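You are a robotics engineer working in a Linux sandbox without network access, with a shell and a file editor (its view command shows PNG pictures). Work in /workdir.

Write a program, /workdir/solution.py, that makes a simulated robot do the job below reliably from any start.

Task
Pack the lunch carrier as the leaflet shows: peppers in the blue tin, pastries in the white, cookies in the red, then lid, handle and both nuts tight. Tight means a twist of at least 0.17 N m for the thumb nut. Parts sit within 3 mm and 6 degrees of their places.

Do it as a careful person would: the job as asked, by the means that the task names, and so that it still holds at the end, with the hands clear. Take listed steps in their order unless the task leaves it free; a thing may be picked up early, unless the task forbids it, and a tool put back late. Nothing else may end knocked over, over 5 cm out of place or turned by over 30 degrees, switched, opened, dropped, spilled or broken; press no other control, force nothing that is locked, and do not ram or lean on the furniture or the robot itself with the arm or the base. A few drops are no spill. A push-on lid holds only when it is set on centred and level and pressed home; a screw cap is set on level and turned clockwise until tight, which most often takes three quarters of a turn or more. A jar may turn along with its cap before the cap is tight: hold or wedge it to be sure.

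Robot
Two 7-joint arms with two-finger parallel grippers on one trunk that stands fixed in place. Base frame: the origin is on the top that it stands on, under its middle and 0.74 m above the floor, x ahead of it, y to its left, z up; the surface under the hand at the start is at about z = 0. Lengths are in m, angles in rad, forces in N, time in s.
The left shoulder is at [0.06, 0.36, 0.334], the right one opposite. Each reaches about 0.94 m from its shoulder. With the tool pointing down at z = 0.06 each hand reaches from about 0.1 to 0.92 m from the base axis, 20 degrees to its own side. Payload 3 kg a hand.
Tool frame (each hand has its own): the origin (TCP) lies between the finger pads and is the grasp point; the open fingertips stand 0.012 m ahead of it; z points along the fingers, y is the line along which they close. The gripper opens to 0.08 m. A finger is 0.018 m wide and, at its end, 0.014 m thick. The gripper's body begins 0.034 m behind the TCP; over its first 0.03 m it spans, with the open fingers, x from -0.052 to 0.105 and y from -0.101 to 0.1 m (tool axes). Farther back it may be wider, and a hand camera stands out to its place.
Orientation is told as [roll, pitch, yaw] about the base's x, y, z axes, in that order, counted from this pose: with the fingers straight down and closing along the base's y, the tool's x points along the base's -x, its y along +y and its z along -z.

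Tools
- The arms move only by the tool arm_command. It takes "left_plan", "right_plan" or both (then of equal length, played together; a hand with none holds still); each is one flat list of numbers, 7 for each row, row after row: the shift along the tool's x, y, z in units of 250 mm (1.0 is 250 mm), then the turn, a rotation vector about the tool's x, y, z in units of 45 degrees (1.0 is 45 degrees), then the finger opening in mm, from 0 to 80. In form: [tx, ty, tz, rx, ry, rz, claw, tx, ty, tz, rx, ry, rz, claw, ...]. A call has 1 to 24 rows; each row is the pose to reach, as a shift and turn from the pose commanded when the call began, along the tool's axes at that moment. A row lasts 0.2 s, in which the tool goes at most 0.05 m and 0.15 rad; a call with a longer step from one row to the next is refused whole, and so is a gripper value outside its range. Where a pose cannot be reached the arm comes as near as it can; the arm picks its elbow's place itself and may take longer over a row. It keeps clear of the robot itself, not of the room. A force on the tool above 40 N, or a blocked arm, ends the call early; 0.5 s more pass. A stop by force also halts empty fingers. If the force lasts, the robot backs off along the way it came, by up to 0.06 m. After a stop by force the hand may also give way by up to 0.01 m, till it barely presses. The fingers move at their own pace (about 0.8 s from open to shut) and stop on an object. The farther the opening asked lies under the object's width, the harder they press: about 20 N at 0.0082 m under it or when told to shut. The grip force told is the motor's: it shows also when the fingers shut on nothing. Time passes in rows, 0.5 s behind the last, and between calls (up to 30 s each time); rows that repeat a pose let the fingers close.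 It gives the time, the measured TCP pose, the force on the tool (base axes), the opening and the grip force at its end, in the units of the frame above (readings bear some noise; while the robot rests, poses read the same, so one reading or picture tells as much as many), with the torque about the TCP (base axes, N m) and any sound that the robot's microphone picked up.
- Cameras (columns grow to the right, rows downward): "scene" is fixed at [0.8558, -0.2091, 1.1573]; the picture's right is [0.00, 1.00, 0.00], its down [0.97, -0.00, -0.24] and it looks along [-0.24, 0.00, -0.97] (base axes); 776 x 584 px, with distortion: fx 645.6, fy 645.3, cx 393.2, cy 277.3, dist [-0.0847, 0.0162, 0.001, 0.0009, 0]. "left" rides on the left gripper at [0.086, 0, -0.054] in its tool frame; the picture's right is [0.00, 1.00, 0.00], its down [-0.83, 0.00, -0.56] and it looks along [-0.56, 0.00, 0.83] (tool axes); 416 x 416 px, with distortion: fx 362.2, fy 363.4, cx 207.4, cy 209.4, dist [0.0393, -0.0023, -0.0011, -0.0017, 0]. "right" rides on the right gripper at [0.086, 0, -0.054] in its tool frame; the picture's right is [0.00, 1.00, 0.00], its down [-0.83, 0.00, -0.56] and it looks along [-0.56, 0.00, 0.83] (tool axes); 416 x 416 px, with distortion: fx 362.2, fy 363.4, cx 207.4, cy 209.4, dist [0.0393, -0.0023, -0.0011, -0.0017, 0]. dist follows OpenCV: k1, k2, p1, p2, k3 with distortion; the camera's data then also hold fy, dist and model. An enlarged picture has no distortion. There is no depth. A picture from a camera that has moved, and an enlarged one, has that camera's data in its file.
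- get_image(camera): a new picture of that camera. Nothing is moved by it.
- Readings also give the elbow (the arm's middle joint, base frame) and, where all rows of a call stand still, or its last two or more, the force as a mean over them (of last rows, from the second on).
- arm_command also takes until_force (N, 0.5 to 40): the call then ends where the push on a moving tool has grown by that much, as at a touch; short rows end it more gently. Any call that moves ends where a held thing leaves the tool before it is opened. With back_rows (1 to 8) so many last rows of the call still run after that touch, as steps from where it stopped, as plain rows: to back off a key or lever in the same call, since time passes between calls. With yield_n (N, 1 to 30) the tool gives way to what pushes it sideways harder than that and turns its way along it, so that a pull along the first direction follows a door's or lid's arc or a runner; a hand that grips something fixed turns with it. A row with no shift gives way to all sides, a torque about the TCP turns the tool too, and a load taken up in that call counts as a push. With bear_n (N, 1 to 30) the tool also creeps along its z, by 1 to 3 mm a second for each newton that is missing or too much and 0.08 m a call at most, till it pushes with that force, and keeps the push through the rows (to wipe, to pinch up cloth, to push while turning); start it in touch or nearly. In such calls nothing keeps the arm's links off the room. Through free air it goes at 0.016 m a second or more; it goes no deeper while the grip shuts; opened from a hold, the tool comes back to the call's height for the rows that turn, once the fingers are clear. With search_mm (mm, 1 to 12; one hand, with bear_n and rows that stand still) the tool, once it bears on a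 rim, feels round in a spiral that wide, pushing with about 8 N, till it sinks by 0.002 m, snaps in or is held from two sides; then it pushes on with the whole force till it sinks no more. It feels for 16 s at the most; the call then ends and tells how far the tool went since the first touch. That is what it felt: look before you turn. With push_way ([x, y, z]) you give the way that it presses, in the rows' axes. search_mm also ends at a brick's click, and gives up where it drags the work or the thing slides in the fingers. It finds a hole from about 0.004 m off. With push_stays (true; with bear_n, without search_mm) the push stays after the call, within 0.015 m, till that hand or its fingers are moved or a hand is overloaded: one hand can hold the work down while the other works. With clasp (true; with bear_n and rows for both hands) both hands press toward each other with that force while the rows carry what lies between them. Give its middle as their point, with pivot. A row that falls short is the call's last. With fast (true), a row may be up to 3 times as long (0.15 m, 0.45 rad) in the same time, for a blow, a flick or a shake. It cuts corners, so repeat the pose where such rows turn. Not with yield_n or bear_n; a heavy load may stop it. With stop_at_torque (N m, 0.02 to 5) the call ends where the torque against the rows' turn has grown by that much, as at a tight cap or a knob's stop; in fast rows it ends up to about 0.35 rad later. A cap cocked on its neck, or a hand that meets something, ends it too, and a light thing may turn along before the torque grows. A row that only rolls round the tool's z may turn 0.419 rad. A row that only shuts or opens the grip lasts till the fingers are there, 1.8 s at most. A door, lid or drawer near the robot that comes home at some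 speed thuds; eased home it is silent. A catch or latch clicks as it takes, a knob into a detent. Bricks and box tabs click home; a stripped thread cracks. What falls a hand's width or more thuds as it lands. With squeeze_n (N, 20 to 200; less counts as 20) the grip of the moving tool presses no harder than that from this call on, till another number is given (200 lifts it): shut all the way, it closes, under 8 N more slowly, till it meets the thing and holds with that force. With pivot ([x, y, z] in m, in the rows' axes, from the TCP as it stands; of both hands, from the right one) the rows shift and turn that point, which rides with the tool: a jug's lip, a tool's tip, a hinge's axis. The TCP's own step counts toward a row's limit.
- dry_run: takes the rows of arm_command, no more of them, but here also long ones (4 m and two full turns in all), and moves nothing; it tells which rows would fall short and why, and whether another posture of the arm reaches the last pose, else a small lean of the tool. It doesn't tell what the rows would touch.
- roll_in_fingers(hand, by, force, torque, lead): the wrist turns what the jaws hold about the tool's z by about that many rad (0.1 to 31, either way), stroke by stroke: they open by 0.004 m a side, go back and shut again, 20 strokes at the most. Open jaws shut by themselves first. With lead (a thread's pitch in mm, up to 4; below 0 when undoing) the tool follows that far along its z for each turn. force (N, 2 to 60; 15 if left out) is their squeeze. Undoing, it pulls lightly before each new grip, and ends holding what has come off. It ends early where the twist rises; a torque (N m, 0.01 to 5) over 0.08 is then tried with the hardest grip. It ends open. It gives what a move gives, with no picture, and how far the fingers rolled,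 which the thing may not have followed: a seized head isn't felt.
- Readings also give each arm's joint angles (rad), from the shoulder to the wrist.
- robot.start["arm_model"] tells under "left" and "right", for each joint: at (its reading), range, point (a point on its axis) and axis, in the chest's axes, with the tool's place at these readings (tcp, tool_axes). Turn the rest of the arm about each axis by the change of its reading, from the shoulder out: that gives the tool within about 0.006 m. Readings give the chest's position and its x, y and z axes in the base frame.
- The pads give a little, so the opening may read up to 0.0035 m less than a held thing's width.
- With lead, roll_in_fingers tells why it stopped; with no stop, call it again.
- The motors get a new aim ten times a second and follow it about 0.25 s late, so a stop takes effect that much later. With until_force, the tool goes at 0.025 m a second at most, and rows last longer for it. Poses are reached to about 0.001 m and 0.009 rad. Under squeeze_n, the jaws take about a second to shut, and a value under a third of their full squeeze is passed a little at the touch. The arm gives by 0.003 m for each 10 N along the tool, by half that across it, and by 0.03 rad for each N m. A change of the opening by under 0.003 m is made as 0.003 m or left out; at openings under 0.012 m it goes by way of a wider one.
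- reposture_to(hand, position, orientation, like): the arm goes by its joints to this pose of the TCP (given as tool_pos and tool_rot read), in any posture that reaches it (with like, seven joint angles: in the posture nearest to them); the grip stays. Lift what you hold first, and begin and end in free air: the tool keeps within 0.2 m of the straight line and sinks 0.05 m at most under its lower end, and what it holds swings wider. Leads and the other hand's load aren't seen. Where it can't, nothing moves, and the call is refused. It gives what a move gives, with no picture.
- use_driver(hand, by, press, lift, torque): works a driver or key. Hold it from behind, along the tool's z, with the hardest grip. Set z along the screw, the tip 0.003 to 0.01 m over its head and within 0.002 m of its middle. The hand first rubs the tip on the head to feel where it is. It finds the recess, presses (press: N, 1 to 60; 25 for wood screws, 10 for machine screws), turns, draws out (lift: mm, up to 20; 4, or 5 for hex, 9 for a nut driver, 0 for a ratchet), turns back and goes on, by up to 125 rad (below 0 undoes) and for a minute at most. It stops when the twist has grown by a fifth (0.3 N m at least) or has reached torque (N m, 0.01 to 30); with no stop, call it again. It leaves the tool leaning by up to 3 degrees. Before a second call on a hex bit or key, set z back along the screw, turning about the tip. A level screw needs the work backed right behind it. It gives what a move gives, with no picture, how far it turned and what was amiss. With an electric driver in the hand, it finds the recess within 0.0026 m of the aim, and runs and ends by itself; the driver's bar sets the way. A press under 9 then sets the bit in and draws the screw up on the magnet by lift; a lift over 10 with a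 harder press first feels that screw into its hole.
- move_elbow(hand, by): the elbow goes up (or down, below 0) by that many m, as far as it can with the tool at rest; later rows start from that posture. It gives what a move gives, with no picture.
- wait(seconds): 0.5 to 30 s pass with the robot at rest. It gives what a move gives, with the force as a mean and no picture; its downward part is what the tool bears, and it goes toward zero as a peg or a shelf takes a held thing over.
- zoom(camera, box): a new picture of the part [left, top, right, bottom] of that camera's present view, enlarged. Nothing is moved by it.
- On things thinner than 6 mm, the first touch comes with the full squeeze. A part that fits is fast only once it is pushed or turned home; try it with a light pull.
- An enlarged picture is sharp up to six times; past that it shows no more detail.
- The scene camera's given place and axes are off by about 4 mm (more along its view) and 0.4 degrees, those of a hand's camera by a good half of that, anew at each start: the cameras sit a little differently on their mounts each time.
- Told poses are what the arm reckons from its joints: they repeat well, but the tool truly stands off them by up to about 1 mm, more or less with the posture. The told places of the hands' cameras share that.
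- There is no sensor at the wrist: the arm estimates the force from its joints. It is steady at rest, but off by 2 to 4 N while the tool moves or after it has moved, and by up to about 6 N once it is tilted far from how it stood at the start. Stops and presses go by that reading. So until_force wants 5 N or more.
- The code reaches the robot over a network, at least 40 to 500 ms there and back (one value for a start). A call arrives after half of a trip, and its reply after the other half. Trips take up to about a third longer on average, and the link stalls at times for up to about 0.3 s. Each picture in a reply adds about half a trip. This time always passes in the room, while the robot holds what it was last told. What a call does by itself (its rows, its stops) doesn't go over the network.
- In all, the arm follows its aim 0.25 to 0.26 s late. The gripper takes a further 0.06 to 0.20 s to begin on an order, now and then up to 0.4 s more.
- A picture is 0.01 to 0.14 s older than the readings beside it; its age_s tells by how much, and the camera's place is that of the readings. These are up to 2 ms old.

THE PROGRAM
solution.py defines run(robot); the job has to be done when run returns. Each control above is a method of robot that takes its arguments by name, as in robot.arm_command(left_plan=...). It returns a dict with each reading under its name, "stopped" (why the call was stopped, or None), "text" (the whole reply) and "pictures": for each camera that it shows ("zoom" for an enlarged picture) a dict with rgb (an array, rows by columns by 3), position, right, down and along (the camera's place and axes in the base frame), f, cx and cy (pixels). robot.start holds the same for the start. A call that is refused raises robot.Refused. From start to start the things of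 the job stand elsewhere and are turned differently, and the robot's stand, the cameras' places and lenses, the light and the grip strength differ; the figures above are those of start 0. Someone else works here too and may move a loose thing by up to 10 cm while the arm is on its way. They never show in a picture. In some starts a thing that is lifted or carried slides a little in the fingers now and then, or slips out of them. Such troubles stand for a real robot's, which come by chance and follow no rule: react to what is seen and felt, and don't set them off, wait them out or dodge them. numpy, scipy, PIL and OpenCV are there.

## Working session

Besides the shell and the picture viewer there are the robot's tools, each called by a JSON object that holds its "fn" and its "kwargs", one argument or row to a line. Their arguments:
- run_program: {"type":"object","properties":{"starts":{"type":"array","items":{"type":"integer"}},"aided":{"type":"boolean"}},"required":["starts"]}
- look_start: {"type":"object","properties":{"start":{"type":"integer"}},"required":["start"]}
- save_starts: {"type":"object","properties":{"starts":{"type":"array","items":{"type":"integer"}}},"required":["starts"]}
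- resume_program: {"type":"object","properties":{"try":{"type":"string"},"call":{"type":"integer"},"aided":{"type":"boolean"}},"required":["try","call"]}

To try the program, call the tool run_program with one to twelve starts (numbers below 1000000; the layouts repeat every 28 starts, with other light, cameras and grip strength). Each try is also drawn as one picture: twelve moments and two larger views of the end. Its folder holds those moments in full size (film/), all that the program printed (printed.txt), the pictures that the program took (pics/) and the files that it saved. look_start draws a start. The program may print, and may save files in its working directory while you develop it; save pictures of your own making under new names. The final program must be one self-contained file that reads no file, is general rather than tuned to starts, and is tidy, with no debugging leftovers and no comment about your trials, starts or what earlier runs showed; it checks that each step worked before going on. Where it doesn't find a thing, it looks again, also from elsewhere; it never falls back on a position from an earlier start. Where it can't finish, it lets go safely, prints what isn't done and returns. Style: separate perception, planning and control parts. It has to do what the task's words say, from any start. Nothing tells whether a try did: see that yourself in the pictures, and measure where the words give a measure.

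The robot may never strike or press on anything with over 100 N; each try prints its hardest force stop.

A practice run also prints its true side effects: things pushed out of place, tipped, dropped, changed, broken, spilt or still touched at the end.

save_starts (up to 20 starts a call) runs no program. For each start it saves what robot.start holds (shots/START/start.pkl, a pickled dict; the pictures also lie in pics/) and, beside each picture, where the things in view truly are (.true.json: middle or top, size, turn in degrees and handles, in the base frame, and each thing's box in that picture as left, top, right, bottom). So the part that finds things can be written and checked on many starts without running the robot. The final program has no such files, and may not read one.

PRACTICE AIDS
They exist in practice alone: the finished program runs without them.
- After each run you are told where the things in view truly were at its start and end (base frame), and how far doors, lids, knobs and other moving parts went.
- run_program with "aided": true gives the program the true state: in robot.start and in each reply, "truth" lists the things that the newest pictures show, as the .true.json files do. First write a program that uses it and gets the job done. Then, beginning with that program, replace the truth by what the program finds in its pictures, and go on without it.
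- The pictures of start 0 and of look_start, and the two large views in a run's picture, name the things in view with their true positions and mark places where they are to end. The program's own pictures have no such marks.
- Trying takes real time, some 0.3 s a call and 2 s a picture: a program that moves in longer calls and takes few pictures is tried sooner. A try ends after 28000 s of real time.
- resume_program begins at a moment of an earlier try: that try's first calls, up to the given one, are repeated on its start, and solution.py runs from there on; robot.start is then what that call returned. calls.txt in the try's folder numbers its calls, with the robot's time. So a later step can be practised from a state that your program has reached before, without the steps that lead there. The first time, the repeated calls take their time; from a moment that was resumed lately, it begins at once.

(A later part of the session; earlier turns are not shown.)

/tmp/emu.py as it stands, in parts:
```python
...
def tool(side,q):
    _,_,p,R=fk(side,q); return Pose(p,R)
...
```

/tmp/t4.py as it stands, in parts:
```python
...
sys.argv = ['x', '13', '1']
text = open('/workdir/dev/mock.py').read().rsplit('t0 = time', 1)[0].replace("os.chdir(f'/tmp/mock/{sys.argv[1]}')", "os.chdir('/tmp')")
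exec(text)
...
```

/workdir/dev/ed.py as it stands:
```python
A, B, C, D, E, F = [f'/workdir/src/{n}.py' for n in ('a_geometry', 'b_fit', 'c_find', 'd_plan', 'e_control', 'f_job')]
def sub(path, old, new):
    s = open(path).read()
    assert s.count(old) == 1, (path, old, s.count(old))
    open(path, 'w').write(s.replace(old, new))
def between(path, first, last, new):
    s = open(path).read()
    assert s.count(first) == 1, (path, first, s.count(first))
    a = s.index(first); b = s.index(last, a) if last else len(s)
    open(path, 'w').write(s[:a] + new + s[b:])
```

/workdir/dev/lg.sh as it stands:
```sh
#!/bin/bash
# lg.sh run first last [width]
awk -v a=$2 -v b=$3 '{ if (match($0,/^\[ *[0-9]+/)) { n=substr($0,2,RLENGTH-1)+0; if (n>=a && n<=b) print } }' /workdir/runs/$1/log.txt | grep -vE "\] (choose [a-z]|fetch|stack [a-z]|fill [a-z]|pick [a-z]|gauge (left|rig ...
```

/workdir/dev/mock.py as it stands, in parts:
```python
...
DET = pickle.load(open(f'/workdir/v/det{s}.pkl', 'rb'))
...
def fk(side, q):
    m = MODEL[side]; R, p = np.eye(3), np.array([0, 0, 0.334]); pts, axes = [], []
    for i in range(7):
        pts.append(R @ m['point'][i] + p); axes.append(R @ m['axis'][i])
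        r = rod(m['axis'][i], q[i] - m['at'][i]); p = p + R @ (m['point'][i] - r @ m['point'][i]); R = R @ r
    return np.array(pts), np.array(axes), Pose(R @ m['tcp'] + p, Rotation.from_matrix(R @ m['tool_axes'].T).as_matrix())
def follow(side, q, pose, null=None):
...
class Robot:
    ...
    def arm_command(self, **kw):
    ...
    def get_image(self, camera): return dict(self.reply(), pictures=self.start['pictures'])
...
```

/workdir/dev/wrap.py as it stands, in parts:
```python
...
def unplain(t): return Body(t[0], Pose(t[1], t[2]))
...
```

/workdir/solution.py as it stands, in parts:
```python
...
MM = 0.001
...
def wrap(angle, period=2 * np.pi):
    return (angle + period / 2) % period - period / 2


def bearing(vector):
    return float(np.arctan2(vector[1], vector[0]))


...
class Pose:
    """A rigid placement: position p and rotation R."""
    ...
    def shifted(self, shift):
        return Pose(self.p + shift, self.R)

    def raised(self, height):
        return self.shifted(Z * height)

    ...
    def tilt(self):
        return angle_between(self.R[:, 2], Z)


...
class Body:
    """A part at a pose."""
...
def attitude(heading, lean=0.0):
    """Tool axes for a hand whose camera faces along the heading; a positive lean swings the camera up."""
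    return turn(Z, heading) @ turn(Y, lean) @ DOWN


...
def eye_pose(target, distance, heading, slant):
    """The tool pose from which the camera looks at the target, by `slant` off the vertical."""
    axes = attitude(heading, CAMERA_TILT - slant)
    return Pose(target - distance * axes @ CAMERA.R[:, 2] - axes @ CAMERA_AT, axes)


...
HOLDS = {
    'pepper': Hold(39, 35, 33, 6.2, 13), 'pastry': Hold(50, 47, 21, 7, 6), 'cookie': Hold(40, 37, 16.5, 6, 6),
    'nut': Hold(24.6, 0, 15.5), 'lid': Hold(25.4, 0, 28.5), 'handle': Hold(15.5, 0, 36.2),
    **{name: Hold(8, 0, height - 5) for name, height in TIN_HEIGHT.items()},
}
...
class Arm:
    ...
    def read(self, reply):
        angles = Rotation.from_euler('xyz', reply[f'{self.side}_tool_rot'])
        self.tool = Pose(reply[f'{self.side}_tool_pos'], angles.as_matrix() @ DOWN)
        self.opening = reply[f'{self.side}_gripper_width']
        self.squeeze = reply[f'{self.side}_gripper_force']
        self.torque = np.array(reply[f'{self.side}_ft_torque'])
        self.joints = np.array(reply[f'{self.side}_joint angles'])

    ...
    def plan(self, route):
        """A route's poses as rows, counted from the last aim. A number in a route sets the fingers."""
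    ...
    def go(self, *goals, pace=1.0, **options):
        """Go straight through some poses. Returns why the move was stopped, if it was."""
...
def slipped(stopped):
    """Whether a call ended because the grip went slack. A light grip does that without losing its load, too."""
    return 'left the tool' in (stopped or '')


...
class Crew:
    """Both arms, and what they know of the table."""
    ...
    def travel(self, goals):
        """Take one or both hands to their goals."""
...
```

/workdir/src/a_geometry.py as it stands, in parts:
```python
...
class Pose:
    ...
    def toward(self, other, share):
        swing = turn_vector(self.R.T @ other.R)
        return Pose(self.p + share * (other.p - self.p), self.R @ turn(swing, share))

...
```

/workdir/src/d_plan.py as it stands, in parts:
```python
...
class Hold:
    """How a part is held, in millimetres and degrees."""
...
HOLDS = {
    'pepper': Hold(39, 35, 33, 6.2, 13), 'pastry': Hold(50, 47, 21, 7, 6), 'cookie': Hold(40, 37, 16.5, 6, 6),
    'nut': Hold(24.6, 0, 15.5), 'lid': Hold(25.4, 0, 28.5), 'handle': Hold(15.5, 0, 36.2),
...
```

```bash
cd /workdir
cat > /tmp/q1.py <<'EOF'

def run(robot):
    P = Crew(robot)
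    L, R = P.arms
    NAMES = {'stuffed pepper': 'pepper', 'syrup cookie': 'cookie', 'coiled pastry': 'pastry'}
    P.travel({L: eye_pose(np.array([0.52, 0.12, 0]), 0.5, 0, 0), R: R.parking})
    T = robot.get_image(camera='left')['truth']
    items = [Body(NAMES[t['name']], Pose((*t['centre'][:2], 0.008))) for t in T if t['name'] in NAMES and t['tilt'] < 2 and t['foot_top_z'][0] > 0.006]
    others = np.array([t['centre'] for t in T])
    def roomy(b): return -np.sort(np.linalg.norm(others[:, :2] - b.pose.p[:2], axis=1))[1] + 2 * max(0, 0.45 - b.pose.p[0])
    out = open('grips.txt', 'w')
    def series(b, asks):
        near = others[np.argsort(np.linalg.norm(others[:, :2] - b.pose.p[:2], axis=1))[1]]
        heading = wrap(bearing(near - b.pose.p), np.pi)
        g = Pose(b.pose.p + Z * HOLDS[b.kind].height * MM, attitude(heading))
        L.claw = 0.053
        L.go(Pose((*L.tool.p[:2], 0.15), L.tool.R), Pose((*g.p[:2], 0.15), g.R)); L.go(Pose((*g.p[:2], 0.15), g.R), g)
        F = []
        for k, a in enumerate(asks):
            t0 = robot.arm_command(left_plan=np.ravel(L.plan([0.053, g.shifted(g.R[:, 1] * (k % 3 - 1) * 0.0012)])).tolist())
            L.read(t0); L.aim = L.tool; L.claw = 0.053
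            r = robot.arm_command(left_plan=np.ravel(L.plan([a * MM])).tolist(), squeeze_n=20); L.read(r); L.claw = a * MM
            crash = 'crash' in r['text'] + t0['text']
            print(b.kind, a, f"{L.opening / MM:.1f} {L.squeeze} {r['time_s'] - t0['time_s']:.2f}", 'L' * slipped(r['stopped']), 'CRASH' * crash, file=out, flush=True)
            F.append(L.squeeze)
            if crash: break
        L.run([0.053]); L.go(L.aim.raised(0.1))
        return F
    pepper = min((b for b in items if b.kind == 'pepper'), key=roomy)
    Fp = np.median(series(pepper, [35] * 3))
    series(pepper, [37.6, 37, 36.4, 35.8] * 18)
    ask = round(float(np.clip(39 - 27 / Fp, 35, 37)), 1)
    cookies = sorted((b for b in items if b.kind == 'cookie'), key=roomy)
    for b in cookies[:2]: series(b, [ask] * 15)
    print(Fp, ask)
EOF
cat src/[a-e]_*.py /tmp/q1.py > solution.py; python3 -c "
import ast;ast.parse(open('/workdir/solution.py').read())"; python3 - <<'EOF'
import json,glob
for s in (22,11,20,26):
    T=json.load(open(glob.glob(f'/workdir/shots/{s}/pics/*scene.true.json')[0])); T = T if isinstance(T, list) else T.get('things', T)
    print(s,[(t['name'][-6:],t['centre'][:2],t['tilt'],t['foot_top_z'][0]) for t in T if t['name'] in ('stuffed pepper','syrup cookie')])
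EOF
```

```text
22 [('pepper', [0.67, -0.051], 0, 0.008), ('pepper', [0.655, 0.054], 0, 0.008), ('pepper', [0.474, 0.148], 0, 0.008), ('pepper', [0.631, 0.243], 0, 0.008), ('cookie', [0.507, -0.036], 0, 0.008), ('cookie', [0.497, 0.043], 0, 0.008), ('cookie', [0.545, 0.288], 9, -0.002), ('cookie', [0.42, 0.209], 0, 0.008)]
11 [('pepper', [0.63, -0.02], 0, 0.008), ('pepper', [0.63, 0.058], 0, 0.008), ('pepper', [0.625, 0.307], 86, -0.005), ('pepper', [0.418, 0.283], 14, -0.004), ('cookie', [0.478, -0.02], 0, 0.008), ('cookie', [0.478, 0.058], 0, 0.008), ('cookie', [0.56, 0.279], 17, -0.003), ('cookie', [0.411, 0.201], 0, 0.008)]
20 [('pepper', [0.637, -0.069], 0, 0.008), ('pepper', [0.633, 0.048], 0, 0.008), ('pepper', [0.564, 0.218], 0, 0.008), ('pepper', [0.645, 0.237], 0, 0.008), ('cookie', [0.474, -0.006], 0, 0.008), ('cookie', [0.481, 0.056], 0, 0.008), ('cookie', [0.524, 0.137], 0, 0.008), ('cookie', [0.489, 0.212], 0, 0.008)]
26 [('pepper', [0.648, -0.042], 0, 0.008), ('pepper', [0.63, 0.058], 0, 0.008), ('pepper', [0.591, 0.189], 0, 0.008), ('pepper', [0.599, 0.257], 0, 0.008), ('cookie', [0.478, -0.02], 0, 0.008), ('cookie', [0.478, 0.058], 0, 0.008), ('cookie', [0.478, 0.136], 0, 0.008), ('cookie', [0.444, 0.289], 0, 0.0)]
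```

{"fn": "run_program", "kwargs": {
  "starts": [22,11,20,26],
  "aided": true
}}

```text
start 22: the program ran to its end; ended at 359 s after 228 calls; force stops 0; side effects: none; picture: runs/026_start22/film.png
truly, at the start (base frame, m): carrier frame middle [0.419, -0.203, 0.082], turned -165.0 degrees; blue food tin middle [0.64, -0.367, 0.036], turned 26.0 degrees; white food tin middle [0.634, -0.599, 0.03], turned -52.0 degrees; red food tin middle [0.276, -0.382, 0.018], turned 14.0 degrees; stuffed pepper middle [0.67, -0.051, 0.029], turned -57.0 degrees; stuffed pepper middle [0.655, 0.054, 0.029], turned 22.0 degrees; stuffed pepper middle [0.474, 0.148, 0.029], turned 73.0 degrees; stuffed pepper middle [0.631, 0.243, 0.029], turned -102.0 degrees; coiled pastry middle [0.583, -0.022, 0.019], turned -76.0 degrees; coiled pastry middle [0.567, 0.107, 0.019], turned 164.0 degrees; syrup cookie middle [0.507, -0.036, 0.019], turned -62.0 degrees; syrup cookie middle [0.497, 0.043, 0.019], turned -174.0 degrees; syrup cookie middle [0.545, 0.288, 0.014], turned 57.0 degrees; syrup cookie middle [0.42, 0.209, 0.019], turned 35.0 degrees; carrier lid middle [0.396, -0.592, 0.021], turned 1.0 degrees; carrier handle middle [0.347, 0.107, 0.009], turned -85.0 degrees
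truly, at the end (base frame, m): carrier frame middle [0.419, -0.203, 0.082], turned -165.0 degrees; blue food tin middle [0.64, -0.367, 0.036], turned 26.0 degrees; white food tin middle [0.634, -0.599, 0.03], turned -52.0 degrees; red food tin middle [0.276, -0.382, 0.018], turned 14.0 degrees; stuffed pepper middle [0.67, -0.051, 0.029], turned -57.0 degrees; stuffed pepper middle [0.656, 0.054, 0.029], turned 14.0 degrees; stuffed pepper middle [0.474, 0.148, 0.029], turned 73.0 degrees; stuffed pepper middle [0.631, 0.243, 0.029], turned -102.0 degrees; coiled pastry middle [0.583, -0.022, 0.019], turned -76.0 degrees; coiled pastry middle [0.567, 0.107, 0.019], turned 164.0 degrees; syrup cookie middle [0.423, -0.016, 0.019], turned -67.0 degrees; syrup cookie middle [0.498, 0.042, 0.019], turned 178.0 degrees; syrup cookie middle [0.545, 0.288, 0.011], turned 57.0 degrees; syrup cookie middle [0.42, 0.209, 0.019], turned 35.0 degrees; carrier lid middle [0.396, -0.592, 0.021], turned 1.0 degrees; carrier handle middle [0.347, 0.107, 0.009], turned -85.0 degrees
11.7 36.7

start 11: the program crashed; ended at 239 s after 163 calls; force stops 1, the hardest at 40 N; side effects: none; picture: runs/026_start11/film.png
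truly, at the start (base frame, m): carrier frame middle [0.476, -0.166, 0.082], turned 89.0 degrees; blue food tin middle [0.632, -0.401, 0.036], turned 22.0 degrees; white food tin middle [0.592, -0.575, 0.03], turned 88.0 degrees; red food tin middle [0.323, -0.305, 0.019], turned -97.0 degrees; stuffed pepper middle [0.63, -0.02, 0.029], turned 90.0 degrees; stuffed pepper middle [0.63, 0.058, 0.029], turned 90.0 degrees; stuffed pepper middle [0.625, 0.307, 0.019], turned 6.0 degrees; stuffed pepper middle [0.418, 0.283, 0.023], turned -28.0 degrees; coiled pastry middle [0.548, -0.023, 0.019], turned 175.0 degrees; coiled pastry middle [0.555, 0.075, 0.019], turned 90.0 degrees; syrup cookie middle [0.478, -0.02, 0.019], turned 90.0 degrees; syrup cookie middle [0.478, 0.058, 0.019], turned 90.0 degrees; syrup cookie middle [0.56, 0.279, 0.015], turned -124.0 degrees; syrup cookie middle [0.411, 0.201, 0.019], turned 3.0 degrees; carrier lid middle [0.427, -0.609, 0.021], turned 39.0 degrees; carrier handle middle [0.408, 0.06, 0.03], turned 90.0 degrees
truly, at the end (base frame, m): carrier frame middle [0.476, -0.166, 0.082], turned 89.0 degrees; blue food tin middle [0.632, -0.401, 0.036], turned 22.0 degrees; white food tin middle [0.592, -0.575, 0.03], turned 88.0 degrees; red food tin middle [0.323, -0.305, 0.019], turned -97.0 degrees; stuffed pepper middle [0.632, -0.022, 0.029], turned 98.0 degrees; stuffed pepper middle [0.63, 0.058, 0.029], turned 90.0 degrees; stuffed pepper middle [0.625, 0.307, 0.019], turned 6.0 degrees; stuffed pepper middle [0.418, 0.284, 0.022], turned -27.0 degrees; coiled pastry middle [0.548, -0.023, 0.019], turned 175.0 degrees; coiled pastry middle [0.555, 0.075, 0.019], turned 90.0 degrees; syrup cookie middle [0.478,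 -0.02, 0.019], turned 90.0 degrees; syrup cookie middle [0.478, 0.058, 0.019], turned 90.0 degrees; syrup cookie middle [0.56, 0.279, 0.015], turned -124.0 degrees; syrup cookie middle [0.411, 0.201, 0.019], turned 3.0 degrees; carrier lid middle [0.427, -0.609, 0.021], turned 39.0 degrees; carrier handle middle [0.408, 0.06, 0.03], turned 90.0 degrees
Traceback (most recent call last):
  File "solution.py", line 1832, in run
    for b in cookies[:2]: series(b, [ask] * 15)
                          ~~~~~~^^^^^^^^^^^^^^^
  File "solution.py", line 1818, in series
    t0 = robot.arm_command(left_plan=np.ravel(L.plan([0.053, g.shifted(g.R[:, 1] * (k % 3 - 1) * 0.0012)])).tolist())
Refused: row 2 steps farther than a row can; nothing moved

start 20: the program ran to its end; ended at 309 s after 228 calls; force stops 0; side effects: none; picture: runs/026_start20/film.png
truly, at the start (base frame, m): carrier frame middle [0.464, -0.197, 0.082], turned 88.0 degrees; blue food tin middle [0.619, -0.339, 0.036], turned -104.0 degrees; white food tin middle [0.576, -0.588, 0.03], turned 93.0 degrees; red food tin middle [0.384, -0.392, 0.026], turned 33.0 degrees; stuffed pepper middle [0.637, -0.069, 0.029], turned 119.0 degrees; stuffed pepper middle [0.633, 0.048, 0.029], turned 87.0 degrees; stuffed pepper middle [0.564, 0.218, 0.029], turned 67.0 degrees; stuffed pepper middle [0.645, 0.237, 0.029], turned -72.0 degrees; coiled pastry middle [0.554, -0.021, 0.019], turned 87.0 degrees; coiled pastry middle [0.639, 0.143, 0.019], turned 73.0 degrees; syrup cookie middle [0.474, -0.006, 0.019], turned -161.0 degrees; syrup cookie middle [0.481, 0.056, 0.019], turned 87.0 degrees; syrup cookie middle [0.524, 0.137, 0.019], turned 84.0 degrees; syrup cookie middle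 [0.489, 0.212, 0.019], turned 87.0 degrees; carrier lid middle [0.389, -0.605, 0.021], turned -44.0 degrees; carrier handle middle [0.411, 0.062, 0.03], turned 87.0 degrees
truly, at the end (base frame, m): carrier frame middle [0.464, -0.197, 0.082], turned 88.0 degrees; blue food tin middle [0.619, -0.339, 0.036], turned -104.0 degrees; white food tin middle [0.576, -0.588, 0.03], turned 93.0 degrees; red food tin middle [0.384, -0.392, 0.026], turned 33.0 degrees; stuffed pepper middle [0.635, -0.066, 0.029], turned 123.0 degrees; stuffed pepper middle [0.633, 0.048, 0.029], turned 87.0 degrees; stuffed pepper middle [0.564, 0.218, 0.029], turned 67.0 degrees; stuffed pepper middle [0.645, 0.237, 0.029], turned -72.0 degrees; coiled pastry middle [0.554, -0.021, 0.019], turned 87.0 degrees; coiled pastry middle [0.639, 0.143, 0.019], turned 73.0 degrees; syrup cookie middle [0.474, -0.006, 0.019], turned -161.0 degrees; syrup cookie middle [0.481, 0.056, 0.019], turned 87.0 degrees; syrup cookie middle [0.525, 0.139, 0.019], turned 88.0 degrees; syrup cookie middle [0.488, 0.213, 0.019], turned 86.0 degrees; carrier lid middle [0.389, -0.605, 0.021], turned -44.0 degrees; carrier handle middle [0.411, 0.062, 0.03], turned 87.0 degrees
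7.9 35.6

start 26: the program ran to its end; ended at 321 s after 228 calls; force stops 0; side effects: none; picture: runs/026_start26/film.png
truly, at the start (base frame, m): carrier frame middle [0.46, -0.168, 0.082], turned 91.0 degrees; blue food tin middle [0.636, -0.333, 0.036], turned -124.0 degrees; white food tin middle [0.639, -0.544, 0.03], turned 142.0 degrees; red food tin middle [0.438, -0.39, 0.026], turned 92.0 degrees; stuffed pepper middle [0.648, -0.042, 0.029], turned -59.0 degrees; stuffed pepper middle [0.63, 0.058, 0.029], turned 90.0 degrees; stuffed pepper middle [0.591, 0.189, 0.029], turned -33.0 degrees; stuffed pepper middle [0.599, 0.257, 0.029], turned 25.0 degrees; coiled pastry middle [0.555, -0.015, 0.019], turned 90.0 degrees; coiled pastry middle [0.555, 0.075, 0.019], turned 90.0 degrees; syrup cookie middle [0.478, -0.02, 0.019], turned 90.0 degrees; syrup cookie middle [0.478, 0.058, 0.019], turned 90.0 degrees; syrup cookie middle [0.478, 0.136, 0.019], turned 90.0 degrees; syrup cookie middle [0.444, 0.289, 0.011], turned 97.0 degrees; carrier lid middle [0.431, -0.605, 0.021], turned 45.0 degrees; carrier handle middle [0.408, 0.06, 0.03], turned 90.0 degrees
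truly, at the end (base frame, m): carrier frame middle [0.46, -0.168, 0.082], turned 91.0 degrees; blue food tin middle [0.636, -0.333, 0.036], turned -124.0 degrees; white food tin middle [0.639, -0.544, 0.03], turned 142.0 degrees; red food tin middle [0.438, -0.39, 0.026], turned 92.0 degrees; stuffed pepper middle [0.646, -0.04, 0.029], turned -61.0 degrees; stuffed pepper middle [0.63, 0.058, 0.029], turned 90.0 degrees; stuffed pepper middle [0.591, 0.189, 0.029], turned -33.0 degrees; stuffed pepper middle [0.599, 0.257, 0.029], turned 25.0 degrees; coiled pastry middle [0.555, -0.015, 0.019], turned 90.0 degrees; coiled pastry middle [0.555, 0.075, 0.019], turned 90.0 degrees; syrup cookie middle [0.477, -0.019, 0.019], turned 84.0 degrees; syrup cookie middle [0.478, 0.058, 0.019], turned 90.0 degrees; syrup cookie middle [0.479, 0.136, 0.019], turned 87.0 degrees; syrup cookie middle [0.444, 0.289, 0.011], turned 97.0 degrees; carrier lid middle [0.431, -0.605, 0.021], turned 45.0 degrees; carrier handle middle [0.408, 0.06, 0.03], turned 90.0 degrees
13.1 36.9
```

```bash
cd /workdir; cat > /tmp/g2.py <<'EOF'
import sys,collections
for d in sys.argv[1:]:
    G=collections.OrderedDict()
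    for l in open(f'/workdir/runs/{d}/grips.txt'):
        p=l.split(); G.setdefault((p[0],p[1]),[]).append(p[2:])
    print('==',d)
    for k,v in G.items(): print(' ',*k,':',' '.join(f"{x[0][1:]}/{float(x[1]):.0f}"+(f"({x[2]})" if float(x[2])>1.55 else '')+''.join(x[3:]) for x in v))
EOF
python3 /tmp/g2.py 026_start22 026_start11 026_start20 026_start26; tail -5 runs/026_start11/calls.txt
```

```text
== 026_start22
  pepper 35 : 7.0/12(1.80) 6.7/12(1.80) 7.0/12(1.80)
  pepper 37.6 : 7.7/7 5.3/31(2.00) 5.3/29(1.70)L 5.3/30(1.80) 7.4/5 5.3/30(1.70)L 5.0/30(1.80) 5.3/30(1.80)L 5.3/29(1.80)L 5.3/29(1.80)L 5.0/30(1.70) 7.0/7(1.60) 6.7/6(1.70) 6.7/6(1.70) 7.9/2 8.9/0 6.7/6 6.7/7(1.70)
  pepper 37 : 7.9/5(2.00)L 5.3/33(2.20)L 7.7/5 7.2/6(1.60) 9.6/0 5.3/32(2.00)L 7.4/5 5.3/32(1.80)L 7.2/6(1.70) 5.3/31(1.90)L 7.7/4 7.2/5(2.00) 4.8/31(1.80)L 8.6/0(1.60) 4.8/32(1.80)L 4.8/30(1.80)L 4.8/30(1.80) 4.8/29(2.30)L
  pepper 36.4 : 7.9/6 7.7/4(1.60) 7.2/6(1.70) 7.4/6(1.80) 7.2/6(1.80) 7.2/6(1.80) 7.2/6(1.80) 7.2/7(1.70) 7.7/6 7.2/6(1.80) 4.8/33(2.30)L 4.8/34(2.10)L 4.8/33(1.90)L 4.8/33(2.00)L 7.2/5(2.20) 6.7/7(1.70) 4.8/32(1.90)L 4.8/32(1.90)L
  pepper 35.8 : 7.2/9(1.80) 7.2/8(1.90) 7.0/8(1.70) 7.0/8(1.70) 7.0/9(1.80) 7.2/7 7.2/8(1.60) 7.2/6(1.70) 7.2/7(1.70) 7.2/6(2.10) 6.7/6(1.80) 6.7/7(1.70) 6.7/6(1.70) 6.7/6(1.80) 6.7/6(1.70) 6.7/6(1.70) 6.7/6(1.80) 7.2/6
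  cookie 36.7 : 8.4/10(1.70) 8.4/9(1.70) 8.6/7 8.6/11(1.80) 8.6/10 8.6/10(1.60) 8.4/11(1.80) 8.2/9(1.80) 8.4/10(1.80) 8.4/11(1.70) 8.4/5 8.4/6(1.60) 8.6/7(1.60) 8.4/11(1.80) 8.4/10(1.60) 8.4/0 8.4/0(1.60) 8.4/0(1.60) 8.4/0(1.70) 8.4/0 8.4/0(1.60) 6.2/0(1.60) 8.4/0(1.60) 8.4/0(1.60) 7.0/0(1.60) 7.9/0(1.60) 8.9/0(1.80) 6.5/0 8.4/0(1.60) 6.2/0(2.00)
== 026_start11
  pepper 35 : 7.8/8 7.8/9 7.8/8
  pepper 37.6 : 8.9/2 8.6/8 8.9/4 8.9/3(2.00) 8.3/2(2.00)L 8.3/8 8.6/3(2.70) 7.8/1(2.20) 8.6/5 8.3/8 8.6/5 7.5/0(1.80)L 8.6/4(2.00) 8.1/8 8.3/2(1.80)L 6.5/19(2.40)L 8.9/2 8.9/3
  pepper 37 : 8.6/4 8.3/4 8.6/4 8.6/3 8.6/4 8.3/5 8.6/4 8.6/4 8.3/4 8.6/4 8.6/5 8.6/3 8.6/4 8.3/5 8.6/4 8.1/4 8.6/4 8.3/3
  pepper 36.4 : 8.3/6 8.3/5 8.1/5 8.3/6 8.3/6 8.1/6 8.1/5 8.3/6 8.3/6 8.3/4 8.3/4 8.3/6 8.1/6 8.1/6 8.3/6 8.1/5 8.3/6 8.3/4
  pepper 35.8 : 8.1/6 8.1/6 8.1/6 7.8/7 8.1/6 8.1/8 7.8/8 8.1/7 8.1/6 8.1/6 8.1/6(1.70) 7.8/7 8.1/7 8.1/8 8.1/7 7.8/8 7.8/7 7.8/6
== 026_start20
  pepper 35 : 7.5/7(1.90) 7.5/8 7.5/8
  pepper 37.6 : 8.6/3 8.6/2 8.4/2 8.4/2 8.4/2 8.6/2 8.4/3 8.4/2 8.6/2 6.1/19L 8.6/2 7.7/8 8.6/2 8.6/3 6.1/19(1.60)L 7.0/20 6.1/19(1.60)L 8.4/2
  pepper 37 : 8.2/3 8.2/3 8.2/4 8.4/3 8.2/4 6.1/20(2.10)L 8.2/4 8.0/5 8.2/4 8.4/3 8.2/4 8.0/4(1.90) 8.2/4 8.2/3(2.00) 8.4/3 8.4/3 8.4/3 8.2/3
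  pepper 36.4 : 8.4/5 8.2/4 8.0/4 8.0/4 8.0/4 8.0/5 8.2/4 8.0/5 8.0/4 8.0/4 8.0/4 8.0/4 8.0/4 8.0/4 8.0/4 8.2/3 8.2/4 8.0/4
  pepper 35.8 : 7.7/6 7.5/6 7.5/7 7.7/6 7.5/6 7.7/6 7.5/6 7.7/6 7.7/6 7.5/6 8.0/6 7.7/6 7.5/6 7.7/5 8.0/6 7.5/6 7.5/6 7.7/6
  cookie 35.6 : 8.4/9 8.4/10 8.4/9 8.2/7 8.4/8 8.4/9 8.4/9 8.4/9 8.4/8 8.2/7 8.4/9 8.4/9 8.2/9 8.4/8 8.2/7 8.4/10 8.2/8(1.90) 8.4/8 8.2/9 8.4/9 8.4/10 8.4/10 8.4/9 8.4/10 8.4/9 8.2/8 8.4/9 8.4/9 8.4/8 8.4/9
== 026_start26
  pepper 35 : 6.9/13(1.60) 7.0/14 6.9/13(2.10)
  pepper 37.6 : 8.0/6 8.4/4 8.4/3 7.2/26 8.4/4 8.4/3 8.4/4 8.2/6 8.6/4 8.4/4 8.4/3 8.4/4 8.4/3 6.1/24(1.70)L 6.1/25(1.70)L 6.3/24(1.70)L 8.4/3 7.8/6
  pepper 37 : 8.0/7 7.8/6(1.60) 7.8/6(1.60) 7.8/6(1.60) 6.7/0(2.30)L 8.2/4 7.8/6(1.60) 8.2/4 7.6/6(1.60) 7.6/6(1.60) 7.8/6 7.8/6(1.60) 7.8/6(1.60) 7.8/7(1.60) 7.8/6 8.0/7 7.6/6(1.60) 8.2/4
  pepper 36.4 : 7.6/8 7.4/9(1.60) 7.6/8 7.4/8(1.70) 7.6/7(1.80) 7.6/7(1.90) 7.6/8 7.4/11 7.6/9 7.6/7 7.8/8 7.6/8 7.4/6(1.90) 7.6/6(2.10) 7.4/7(2.10) 7.8/5 7.6/8 7.8/7(1.90)
  pepper 35.8 : 7.2/9(2.20) 7.2/9(1.90) 7.0/9(2.10) 7.2/9(2.10) 7.4/10(2.80) 7.2/9(2.20) 7.4/9(1.90) 7.2/10(1.90) 7.0/9(2.10) 7.2/9(1.90) 7.2/11 7.2/11 7.2/9(2.00) 7.0/9(2.00) 7.2/11(1.60) 7.4/10(2.10) 7.2/10(2.30) 7.2/9(2.10)
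  cookie 36.9 : 8.6/7(1.60) 8.8/8 8.6/8 8.6/11 8.8/9 8.6/11(1.60) 8.4/10 8.6/11(1.60) 8.4/9 8.6/10(1.60) 8.6/8 8.6/11 8.6/9 8.6/11 8.4/9 8.6/9 8.4/10 8.4/10(1.60) 8.4/8 8.6/8 8.6/10 8.6/8 8.6/8 8.6/8 8.4/8 8.4/11 8.4/9 8.4/8 8.6/8 8.6/8
158 230.4 s arm_command
159 231.6 s arm_command
160 233.2 s arm_command
161 236.6 s arm_command
162 238.0 s arm_command
```

View /workdir/runs/026_start11/film.png

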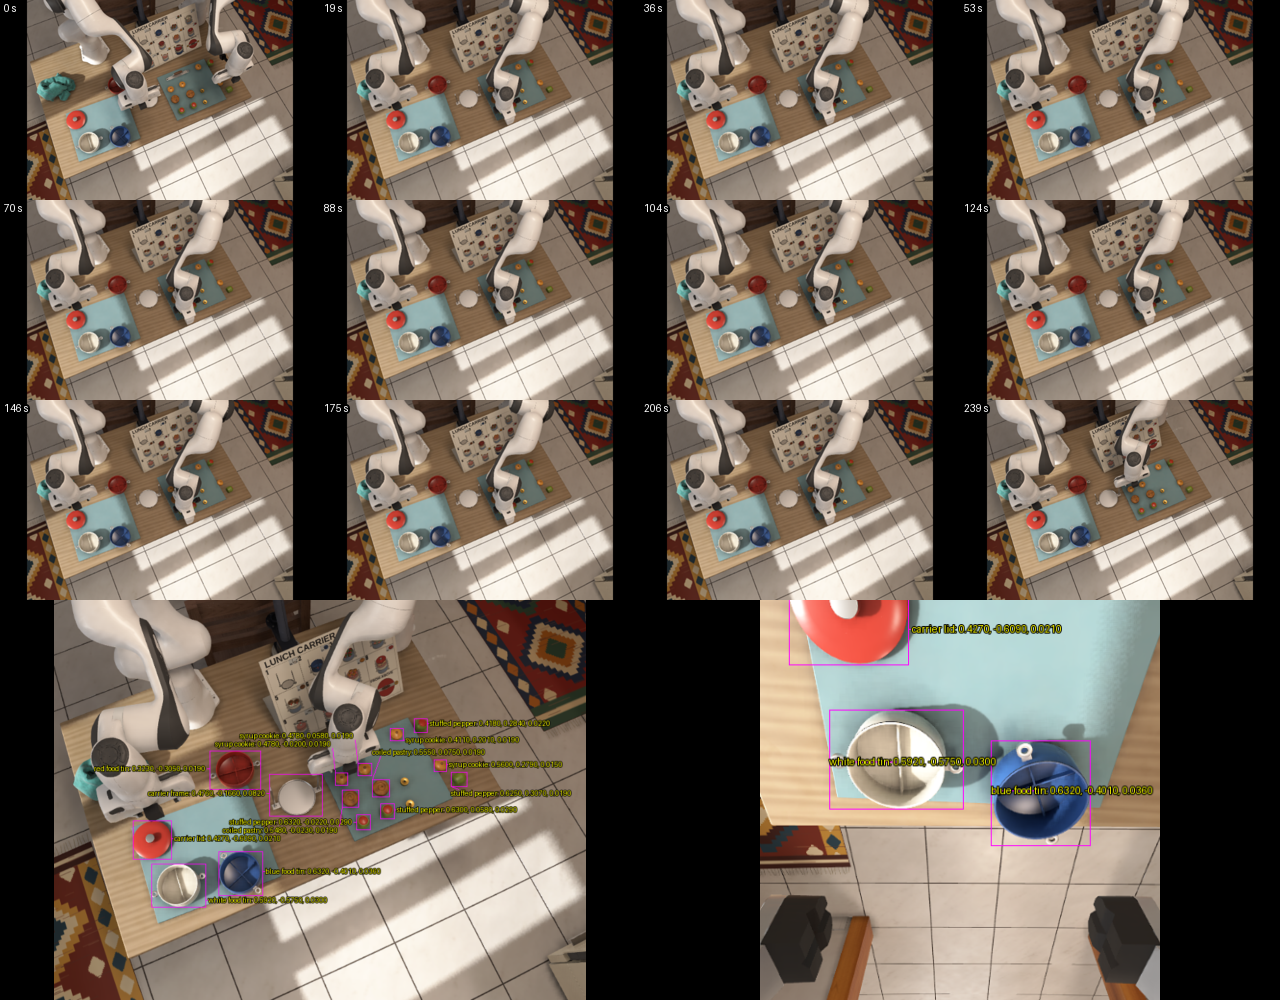

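```bash
cd /workdir
python3 - <<'EOF'
import sys; sys.path.insert(0,'/workdir/dev')
from ed import *
sub(D, "'cookie': Hold(40, 37, 16.5, 6, 6)", "'cookie': Hold(40, 36, 16.5, 6, 6)")
EOF
cat /tmp/t4.py | head -30; dev/lg.sh 025_start11 356 378 250
```

```text
import sys
sys.argv = ['x', '13', '1']
text = open('/workdir/dev/mock.py').read().rsplit('t0 = time', 1)[0].replace("os.chdir(f'/tmp/mock/{sys.argv[1]}')", "os.chdir('/tmp')")
exec(text)
import ast
def joints(run):
    J = {}
    for l in open(f'/workdir/runs/{run}/joints.txt'):
        n, rest = l.split(' ', 1); a, b = rest.split('] ['); J[int(n)] = (np.array(ast.literal_eval(a + ']')), np.array(ast.literal_eval('[' + b)))
    return J
from scipy.optimize import minimize
def dist(body, p):
    S = body.pose(body.shape.solids[0].points); e = ConvexHull(S).equations
    r = minimize(lambda x: ((x - p) ** 2).sum(), S.mean(0), constraints={'type': 'ineq', 'fun': lambda x: -(e[:, :3] @ x + e[:, 3])})
    return np.sqrt(r.fun), r.x
for run, idx, calls in (('025_start13', 9, (213, 236, 261, 204)), ('025_start11', 9, (341, 370, 371))):
    st = eval(open(f'/workdir/runs/{run}/state{idx:02d}.txt').read()); J = joints(run)
    leaf = [unplain(t) for t in st['table']['fixtures'] if t[0] == 'leaflet'][0]
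    print(run, fmt(leaf), leaf.pose(leaf.shape.solids[0].points)[4:])
    for n in calls:
        if n not in J: continue
        q = J[n][0]; p, a, t = fk('left', q)
        P = Posture(np.array([0.06, 0.36, 0.334]), 1, t)
        fore = np.linspace(p[4], p[4] + 0.384 * a[4], 20); upper = np.linspace(p[0], p[2], 12)
        d = [dist(leaf, x) for x in fore]; k = np.argmin([x[0] for x in d])
        print(n, q, t.p, 'fore', round(d[k][0] * 1000), 'at', k, fore[k], d[k][1], 'upper', round(min(dist(leaf, x)[0] for x in upper) * 1000), 'elbow', round(dist(leaf, p[3])[0] * 1000))
        pf = P.wrist - np.outer(np.linspace(0, 1, 20) * FOREARM, P.forearm)
        print('    planned', P.joints, 'fore', round(min(dist(leaf, x)[0] for x in pf) * 1000), 'gap', Terrain([leaf], 12 * MM).gap(P.skin), 'wrist', P.wrist, p[4])
[ 356 812.6] arm {L: 13} l [ 371.7 -365.5 245.8] h129.9 F[-0.5 -0.2 1.7] Tz-0.06 w53.2/0.1 left hand out of reach, approached as far as the arm can: row 1 (row 1: the arm would meet the other arm; short by 0.039 m and 0.14 rad)
[ 357 812.6] dry [L] left hand would fall short: row 1, 2, 3, 4, 5, 6, 7, 8, 9, 10, 11, 12, 13 (row 1: the arm would meet the other arm; short by 0.035 m and 0.122 rad; another post
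[ 357 812.6] STALL left want [675.72 2.64 363.7 ] h-140 gap 491.7886853989966 93.92742568568181 [ 1.44 0.93 -0.51 0.97 0.4 1.25 -3. ] [ 0.12 -0.37 -0.41 2.37 -0.15 1.11 -0.2 ] left hand would fall short: row 1, 2, 3, 4, 5, 6, 7, 8, 9, 10, 11, 12, 13 
[ 358 814.0] elbow left [ 1.44 0.93 -0.51 0.97 0.4 1.25 -3. ] 
[ 359 815.2] elbow left [ 1.44 0.93 -0.51 0.97 0.4 1.25 -3. ] 
[ 360 816.3] elbow left [ 1.44 0.93 -0.51 0.97 0.4 1.25 -3. ] 
[ 361 817.5] arm {L: 13} l [ 371.7 -365.5 245.8] h129.9 F[-0.2 -0.2 1.5] Tz-0.05 w53.2/0.1 left hand out of reach, approached as far as the arm can: row 1 (row 1: the arm would meet the other arm; short by 0.039 m and 0.14 rad)
[ 362 817.5] dry [L] left hand would fall short: row 1, 2, 3, 4, 5, 6, 7, 8, 9, 10, 11, 12, 13 (row 1: the arm would meet the other arm; short by 0.035 m and 0.122 rad; another post
[ 362 817.5] STALL left want [675.72 2.64 363.7 ] h-140 gap 491.7886853989966 93.92742568568181 [ 1.44 0.93 -0.51 0.97 0.4 1.25 -3. ] [ 0.12 -0.37 -0.41 2.37 -0.15 1.11 -0.2 ] left hand would fall short: row 1, 2, 3, 4, 5, 6, 7, 8, 9, 10, 11, 12, 13 
[ 363 819.0] elbow left [ 1.44 0.93 -0.51 0.97 0.4 1.25 -3. ] 
[ 364 820.1] elbow left [ 1.44 0.93 -0.51 0.97 0.4 1.25 -3. ] 
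[ 365 821.2] elbow left [ 1.44 0.93 -0.51 0.97 0.4 1.25 -3. ] 
[ 366 822.3] arm {L: 13} l [ 371.7 -365.5 245.8] h129.9 F[-0.2 -0.1 1.6] Tz-0.05 w53.2/0.1 left hand out of reach, approached as far as the arm can: row 1 (row 1: the arm would meet the other arm; short by 0.039 m and 0.14 rad)
[ 367 822.3] dry [L] left hand would fall short: row 1, 2, 3, 4, 5, 6, 7, 8, 9, 10, 11, 12, 13 (row 1: the arm would meet the other arm; short by 0.035 m and 0.122 rad; another post
[ 367 822.3] STALL left want [675.72 2.64 363.7 ] h-140 gap 491.7886853989966 93.92742568568181 [ 1.44 0.93 -0.51 0.97 0.4 1.25 -3. ] [ 0.12 -0.37 -0.41 2.37 -0.15 1.11 -0.2 ] left hand would fall short: row 1, 2, 3, 4, 5, 6, 7, 8, 9, 10, 11, 12, 13 
[ 368 823.7] elbow left [ 1.44 0.93 -0.51 0.97 0.4 1.25 -3. ] 
[ 369 825.0] elbow left [ 1.44 0.93 -0.51 0.97 0.4 1.25 -3. ] 
[ 370 826.1] elbow left [ 1.44 0.93 -0.51 0.97 0.4 1.25 -3. ] 
[ 370 826.1] MISHAP in choose a hand did not get to its goal
[ 370 826.1] take_stock
[ 370 826.1] survey
[ 371 832.0] arm {L: 24, R: 24} l [393.2 47.7 419.4] h-45.7 F[-0.3 -0.5 0.6] Tz-0.18 w53.2/0.1 r [ 308.2 -419.6 485.3] h0.0 F[ 1.1 0.4 -0.6] Tz-0.18 w53.2/0.0 the left upper arm leant on something, up to 10 N
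[ 372 835.4] arm {L: 12} l [480.7 500.4 352.9] h-0.1 F[-0.7 0. 0.9] Tz-0.12 w53.2/0.1 the left upper arm leant on something, up to 8 N
[ 373 840.8] rep {hand: left, position: [0.4799, 0.5001, 0.35400000000000004], orientation: [0, 0, 0], like: [-0.3217505543966422, -0.3334308566428672, 0.0, 2.369604346741252, 0.0, 1.1054191634914083, -0.32175055439664213]} l [480.1 500.2 353.9] h0.2
[ 374 843.7] arm {L: 10} l [396.9 149.5 461.6] h-0.2 F[0.2 1.5 0.8] Tz-0.07 w53.2/0.1 
[ 377 847.5] arm {L: 6, R: 6} l [559.4 249.9 356.8] h0.0 F[-0.8 0.1 0.3] Tz-0.23 w53.2/0.0 r [ 520.6 -280.9 428.1] h-0.1 F[-0.9 4. -0.9] Tz0.07 w53.2/0.2 
```

```bash
cd /workdir && cat > /tmp/t4.py <<'EOF'
import sys
sys.argv = ['x', '11', '1']
text = open('/workdir/dev/mock.py').read().rsplit('t0 = time', 1)[0].replace("os.chdir(f'/tmp/mock/{sys.argv[1]}')", "os.chdir('/tmp')")
exec(text)
import ast
def joints(run):
    J = {}
    for l in open(f'/workdir/runs/{run}/joints.txt'):
        n, rest = l.split(' ', 1); a, b = rest.split('] ['); J[int(n)] = (np.array(ast.literal_eval(a + ']')), np.array(ast.literal_eval('[' + b)))
    return J
from scipy.optimize import minimize
def dist(body, p):
    S = body.pose(body.shape.solids[0].points); e = ConvexHull(S).equations
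    r = minimize(lambda x: ((x - p) ** 2).sum(), S.mean(0), constraints={'type': 'ineq', 'fun': lambda x: -(e[:, :3] @ x + e[:, 3])})
    return np.sqrt(r.fun), r.x
J = joints('025_start11'); leaf = [unplain(t) for t in DET['fixtures'] if t[0] == 'leaflet'][0]
def rep(n,q):
    p, a, t = fk('left', q)
    fore = np.linspace(p[4], p[4] + 0.384 * a[4], 20); upper = np.linspace(p[0], p[2], 12)
    print(n, q, t.p, 'fore', round(min(dist(leaf, x)[0] for x in fore) * 1000), 'upper', round(min(dist(leaf, x)[0] for x in upper) * 1000), 'elbow', round(dist(leaf, p[3])[0] * 1000), p[2], p[3])
for n in (341,345,370,371,372):
    if n in J: rep(n,J[n][0])
q=J[370][0]; a=fk('left',q)[2]; b=fk('left',J[371][0])[2]
for k in range(1,25):
    q,ok=follow('left',q,a.toward(b,k/24))
    if k%3==0: rep(k,q)
EOF
python3 /tmp/t4.py; dev/lg.sh 025_start11 332 352 200 | grep -v "dry\|STALL"
```

```text
341 [ 1.44  0.93 -0.51  0.97  0.4   1.25 -3.  ] [ 0.37 -0.37  0.25] fore 239 upper 121 elbow 205 [0.09 0.11 0.52] [0.14 0.07 0.46]
345 [ 1.44  0.93 -0.51  0.97  0.4   1.25 -3.  ] [ 0.37 -0.37  0.25] fore 239 upper 121 elbow 205 [0.09 0.11 0.52] [0.14 0.07 0.46]
370 [ 1.44  0.93 -0.51  0.97  0.4   1.25 -3.  ] [ 0.37 -0.37  0.25] fore 239 upper 121 elbow 205 [0.09 0.11 0.52] [0.14 0.07 0.46]
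371 [ 2.52  0.46 -1.98  1.95  0.33  1.67 -0.37] [0.39 0.05 0.42] fore 415 upper 123 elbow 389 [-0.05  0.28  0.62] [0.01 0.23 0.63]
372 [ 2.02  0.45 -2.42  2.36  0.32  1.15 -0.58] [0.48 0.5  0.35] fore 407 upper 123 elbow 389 [0.   0.24 0.62] [0.07 0.26 0.65]
3 [ 1.46  0.68 -0.47  1.33  0.38  1.13 -3.45] [ 0.37 -0.31  0.27] fore 271 upper 123 elbow 272 [0.08 0.16 0.58] [0.13 0.11 0.53]
6 [ 0.75  0.5   0.39  1.54 -0.08  1.08 -3.64] [ 0.38 -0.26  0.29] fore 308 upper 123 elbow 322 [0.17 0.26 0.61] [0.2  0.19 0.58]
9 [-0.01  0.96  1.46  1.62 -0.81  1.37 -3.64] [ 0.38 -0.21  0.31] fore 355 upper 123 elbow 317 [0.32 0.36 0.52] [0.32 0.28 0.51]
12 [-0.01  1.64  2.07  1.8  -1.33  1.97 -3.64] [ 0.32 -0.15  0.34] fore 335 upper 101 elbow 264 [0.38 0.36 0.31] [0.38 0.29 0.35]
15 [ 0.09  1.64  2.31  1.9  -1.1   2.2  -3.64] [ 0.22 -0.08  0.44] fore 337 upper 96 elbow 266 [0.37 0.33 0.31] [0.37 0.27 0.37]
18 [ 0.49  1.64  2.85  1.55 -0.97  2.8  -3.64] [0.26 0.02 0.56] fore 295 upper 76 elbow 238 [0.34 0.21 0.31] [0.33 0.19 0.39]
21 [ 0.47  1.64  2.85  1.57 -0.57  2.86 -3.64] [0.25 0.09 0.57] fore 300 upper 76 elbow 241 [0.34 0.22 0.31] [0.33 0.19 0.39]
24 [ 0.39  1.64  2.85  1.42 -0.07  3.09 -3.64] [0.35 0.15 0.56] fore 309 upper 80 elbow 253 [0.35 0.24 0.31] [0.35 0.22 0.39]
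[ 332 778.6] fit051 confirm | pastry p=[ 473.75 -193.96 58.45] yaw=88.8 tilt=3.1 q=0.77 d=[-0.93 -0.27 -1.76] r=[ 2.87 -1.06 -0. ] | white tin p=[ 474.73 -166.84 54.2 ] yaw=88.7 tilt=0.0 q=0.76 d=[-0.
[ 332 778.6] confirm -> rel [-27.13 0.35 6. ] want (-27.7, 0, 6.0) error 0.7 mm 0.0 deg cpu 1.4
[ 332 778.6] done packing a pastry
[ 332 778.6] ===== 9 packing a red tin
[ 332 778.6] inspect red tin
[ 333 783.5] arm {R: 9} r [ 479.6 -500.1 354. ] h0.1 F[ 1.7 2.7 -0.7] Tz-0.11 w53.2/0.0 
[ 334 786.3] arm {L: 9} l [ 372.3 -245.8 245.8] h-129.8 F[-1.4 2.6 -0.6] Tz-0.09 w53.2/0.1 
[ 336 791.7] arm {L: 15} l [ 371.8 -365.4 245.6] h129.8 F[-0.7 0.1 1.4] Tz-0.04 w53.2/0.0 
[ 337 792.9] elbow left [ 1.44 0.93 -0.51 0.97 0.4 1.25 -3. ] 
[ 338 794.0] elbow left [ 1.44 0.93 -0.51 0.97 0.4 1.25 -3. ] 
[ 339 795.2] elbow left [ 1.44 0.93 -0.51 0.97 0.4 1.25 -3. ] 
[ 340 795.2] inspect -> red tin p=[ 321.71 -306.13 1.24] yaw=82.8 tilt=0.3 q=0.73 cpu 1.2
[ 341 798.0] arm {L: 13} l [ 371.7 -365.5 245.8] h129.9 F[-0.4 -0.1 1.6] Tz-0.06 w53.2/0.2 left hand out of reach, approached as far as the arm can: row 1 (row 1: the arm would meet the other arm; sho
[ 343 799.5] elbow left [ 1.44 0.93 -0.51 0.97 0.4 1.25 -3. ] 
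[ 344 800.7] elbow left [ 1.44 0.93 -0.51 0.97 0.4 1.25 -3. ] 
[ 345 801.8] elbow left [ 1.44 0.93 -0.51 0.97 0.4 1.25 -3. ] 
[ 346 802.9] arm {L: 13} l [ 371.7 -365.5 245.8] h129.9 F[-0.2 0.1 1.5] Tz-0.06 w53.2/0.0 left hand out of reach, approached as far as the arm can: row 1 (row 1: the arm would meet the other arm; shor
[ 348 804.4] elbow left [ 1.44 0.93 -0.51 0.97 0.4 1.25 -3. ] 
[ 349 805.5] elbow left [ 1.44 0.93 -0.51 0.97 0.4 1.25 -3. ] 
[ 350 806.6] elbow left [ 1.44 0.93 -0.51 0.97 0.4 1.25 -3. ] 
[ 351 807.7] arm {L: 13} l [ 371.7 -365.5 245.8] h129.9 F[-0.3 0. 1.6] Tz-0.06 w53.2/0.0 left hand out of reach, approached as far as the arm can: row 1 (row 1: the arm would meet the other arm; short
```

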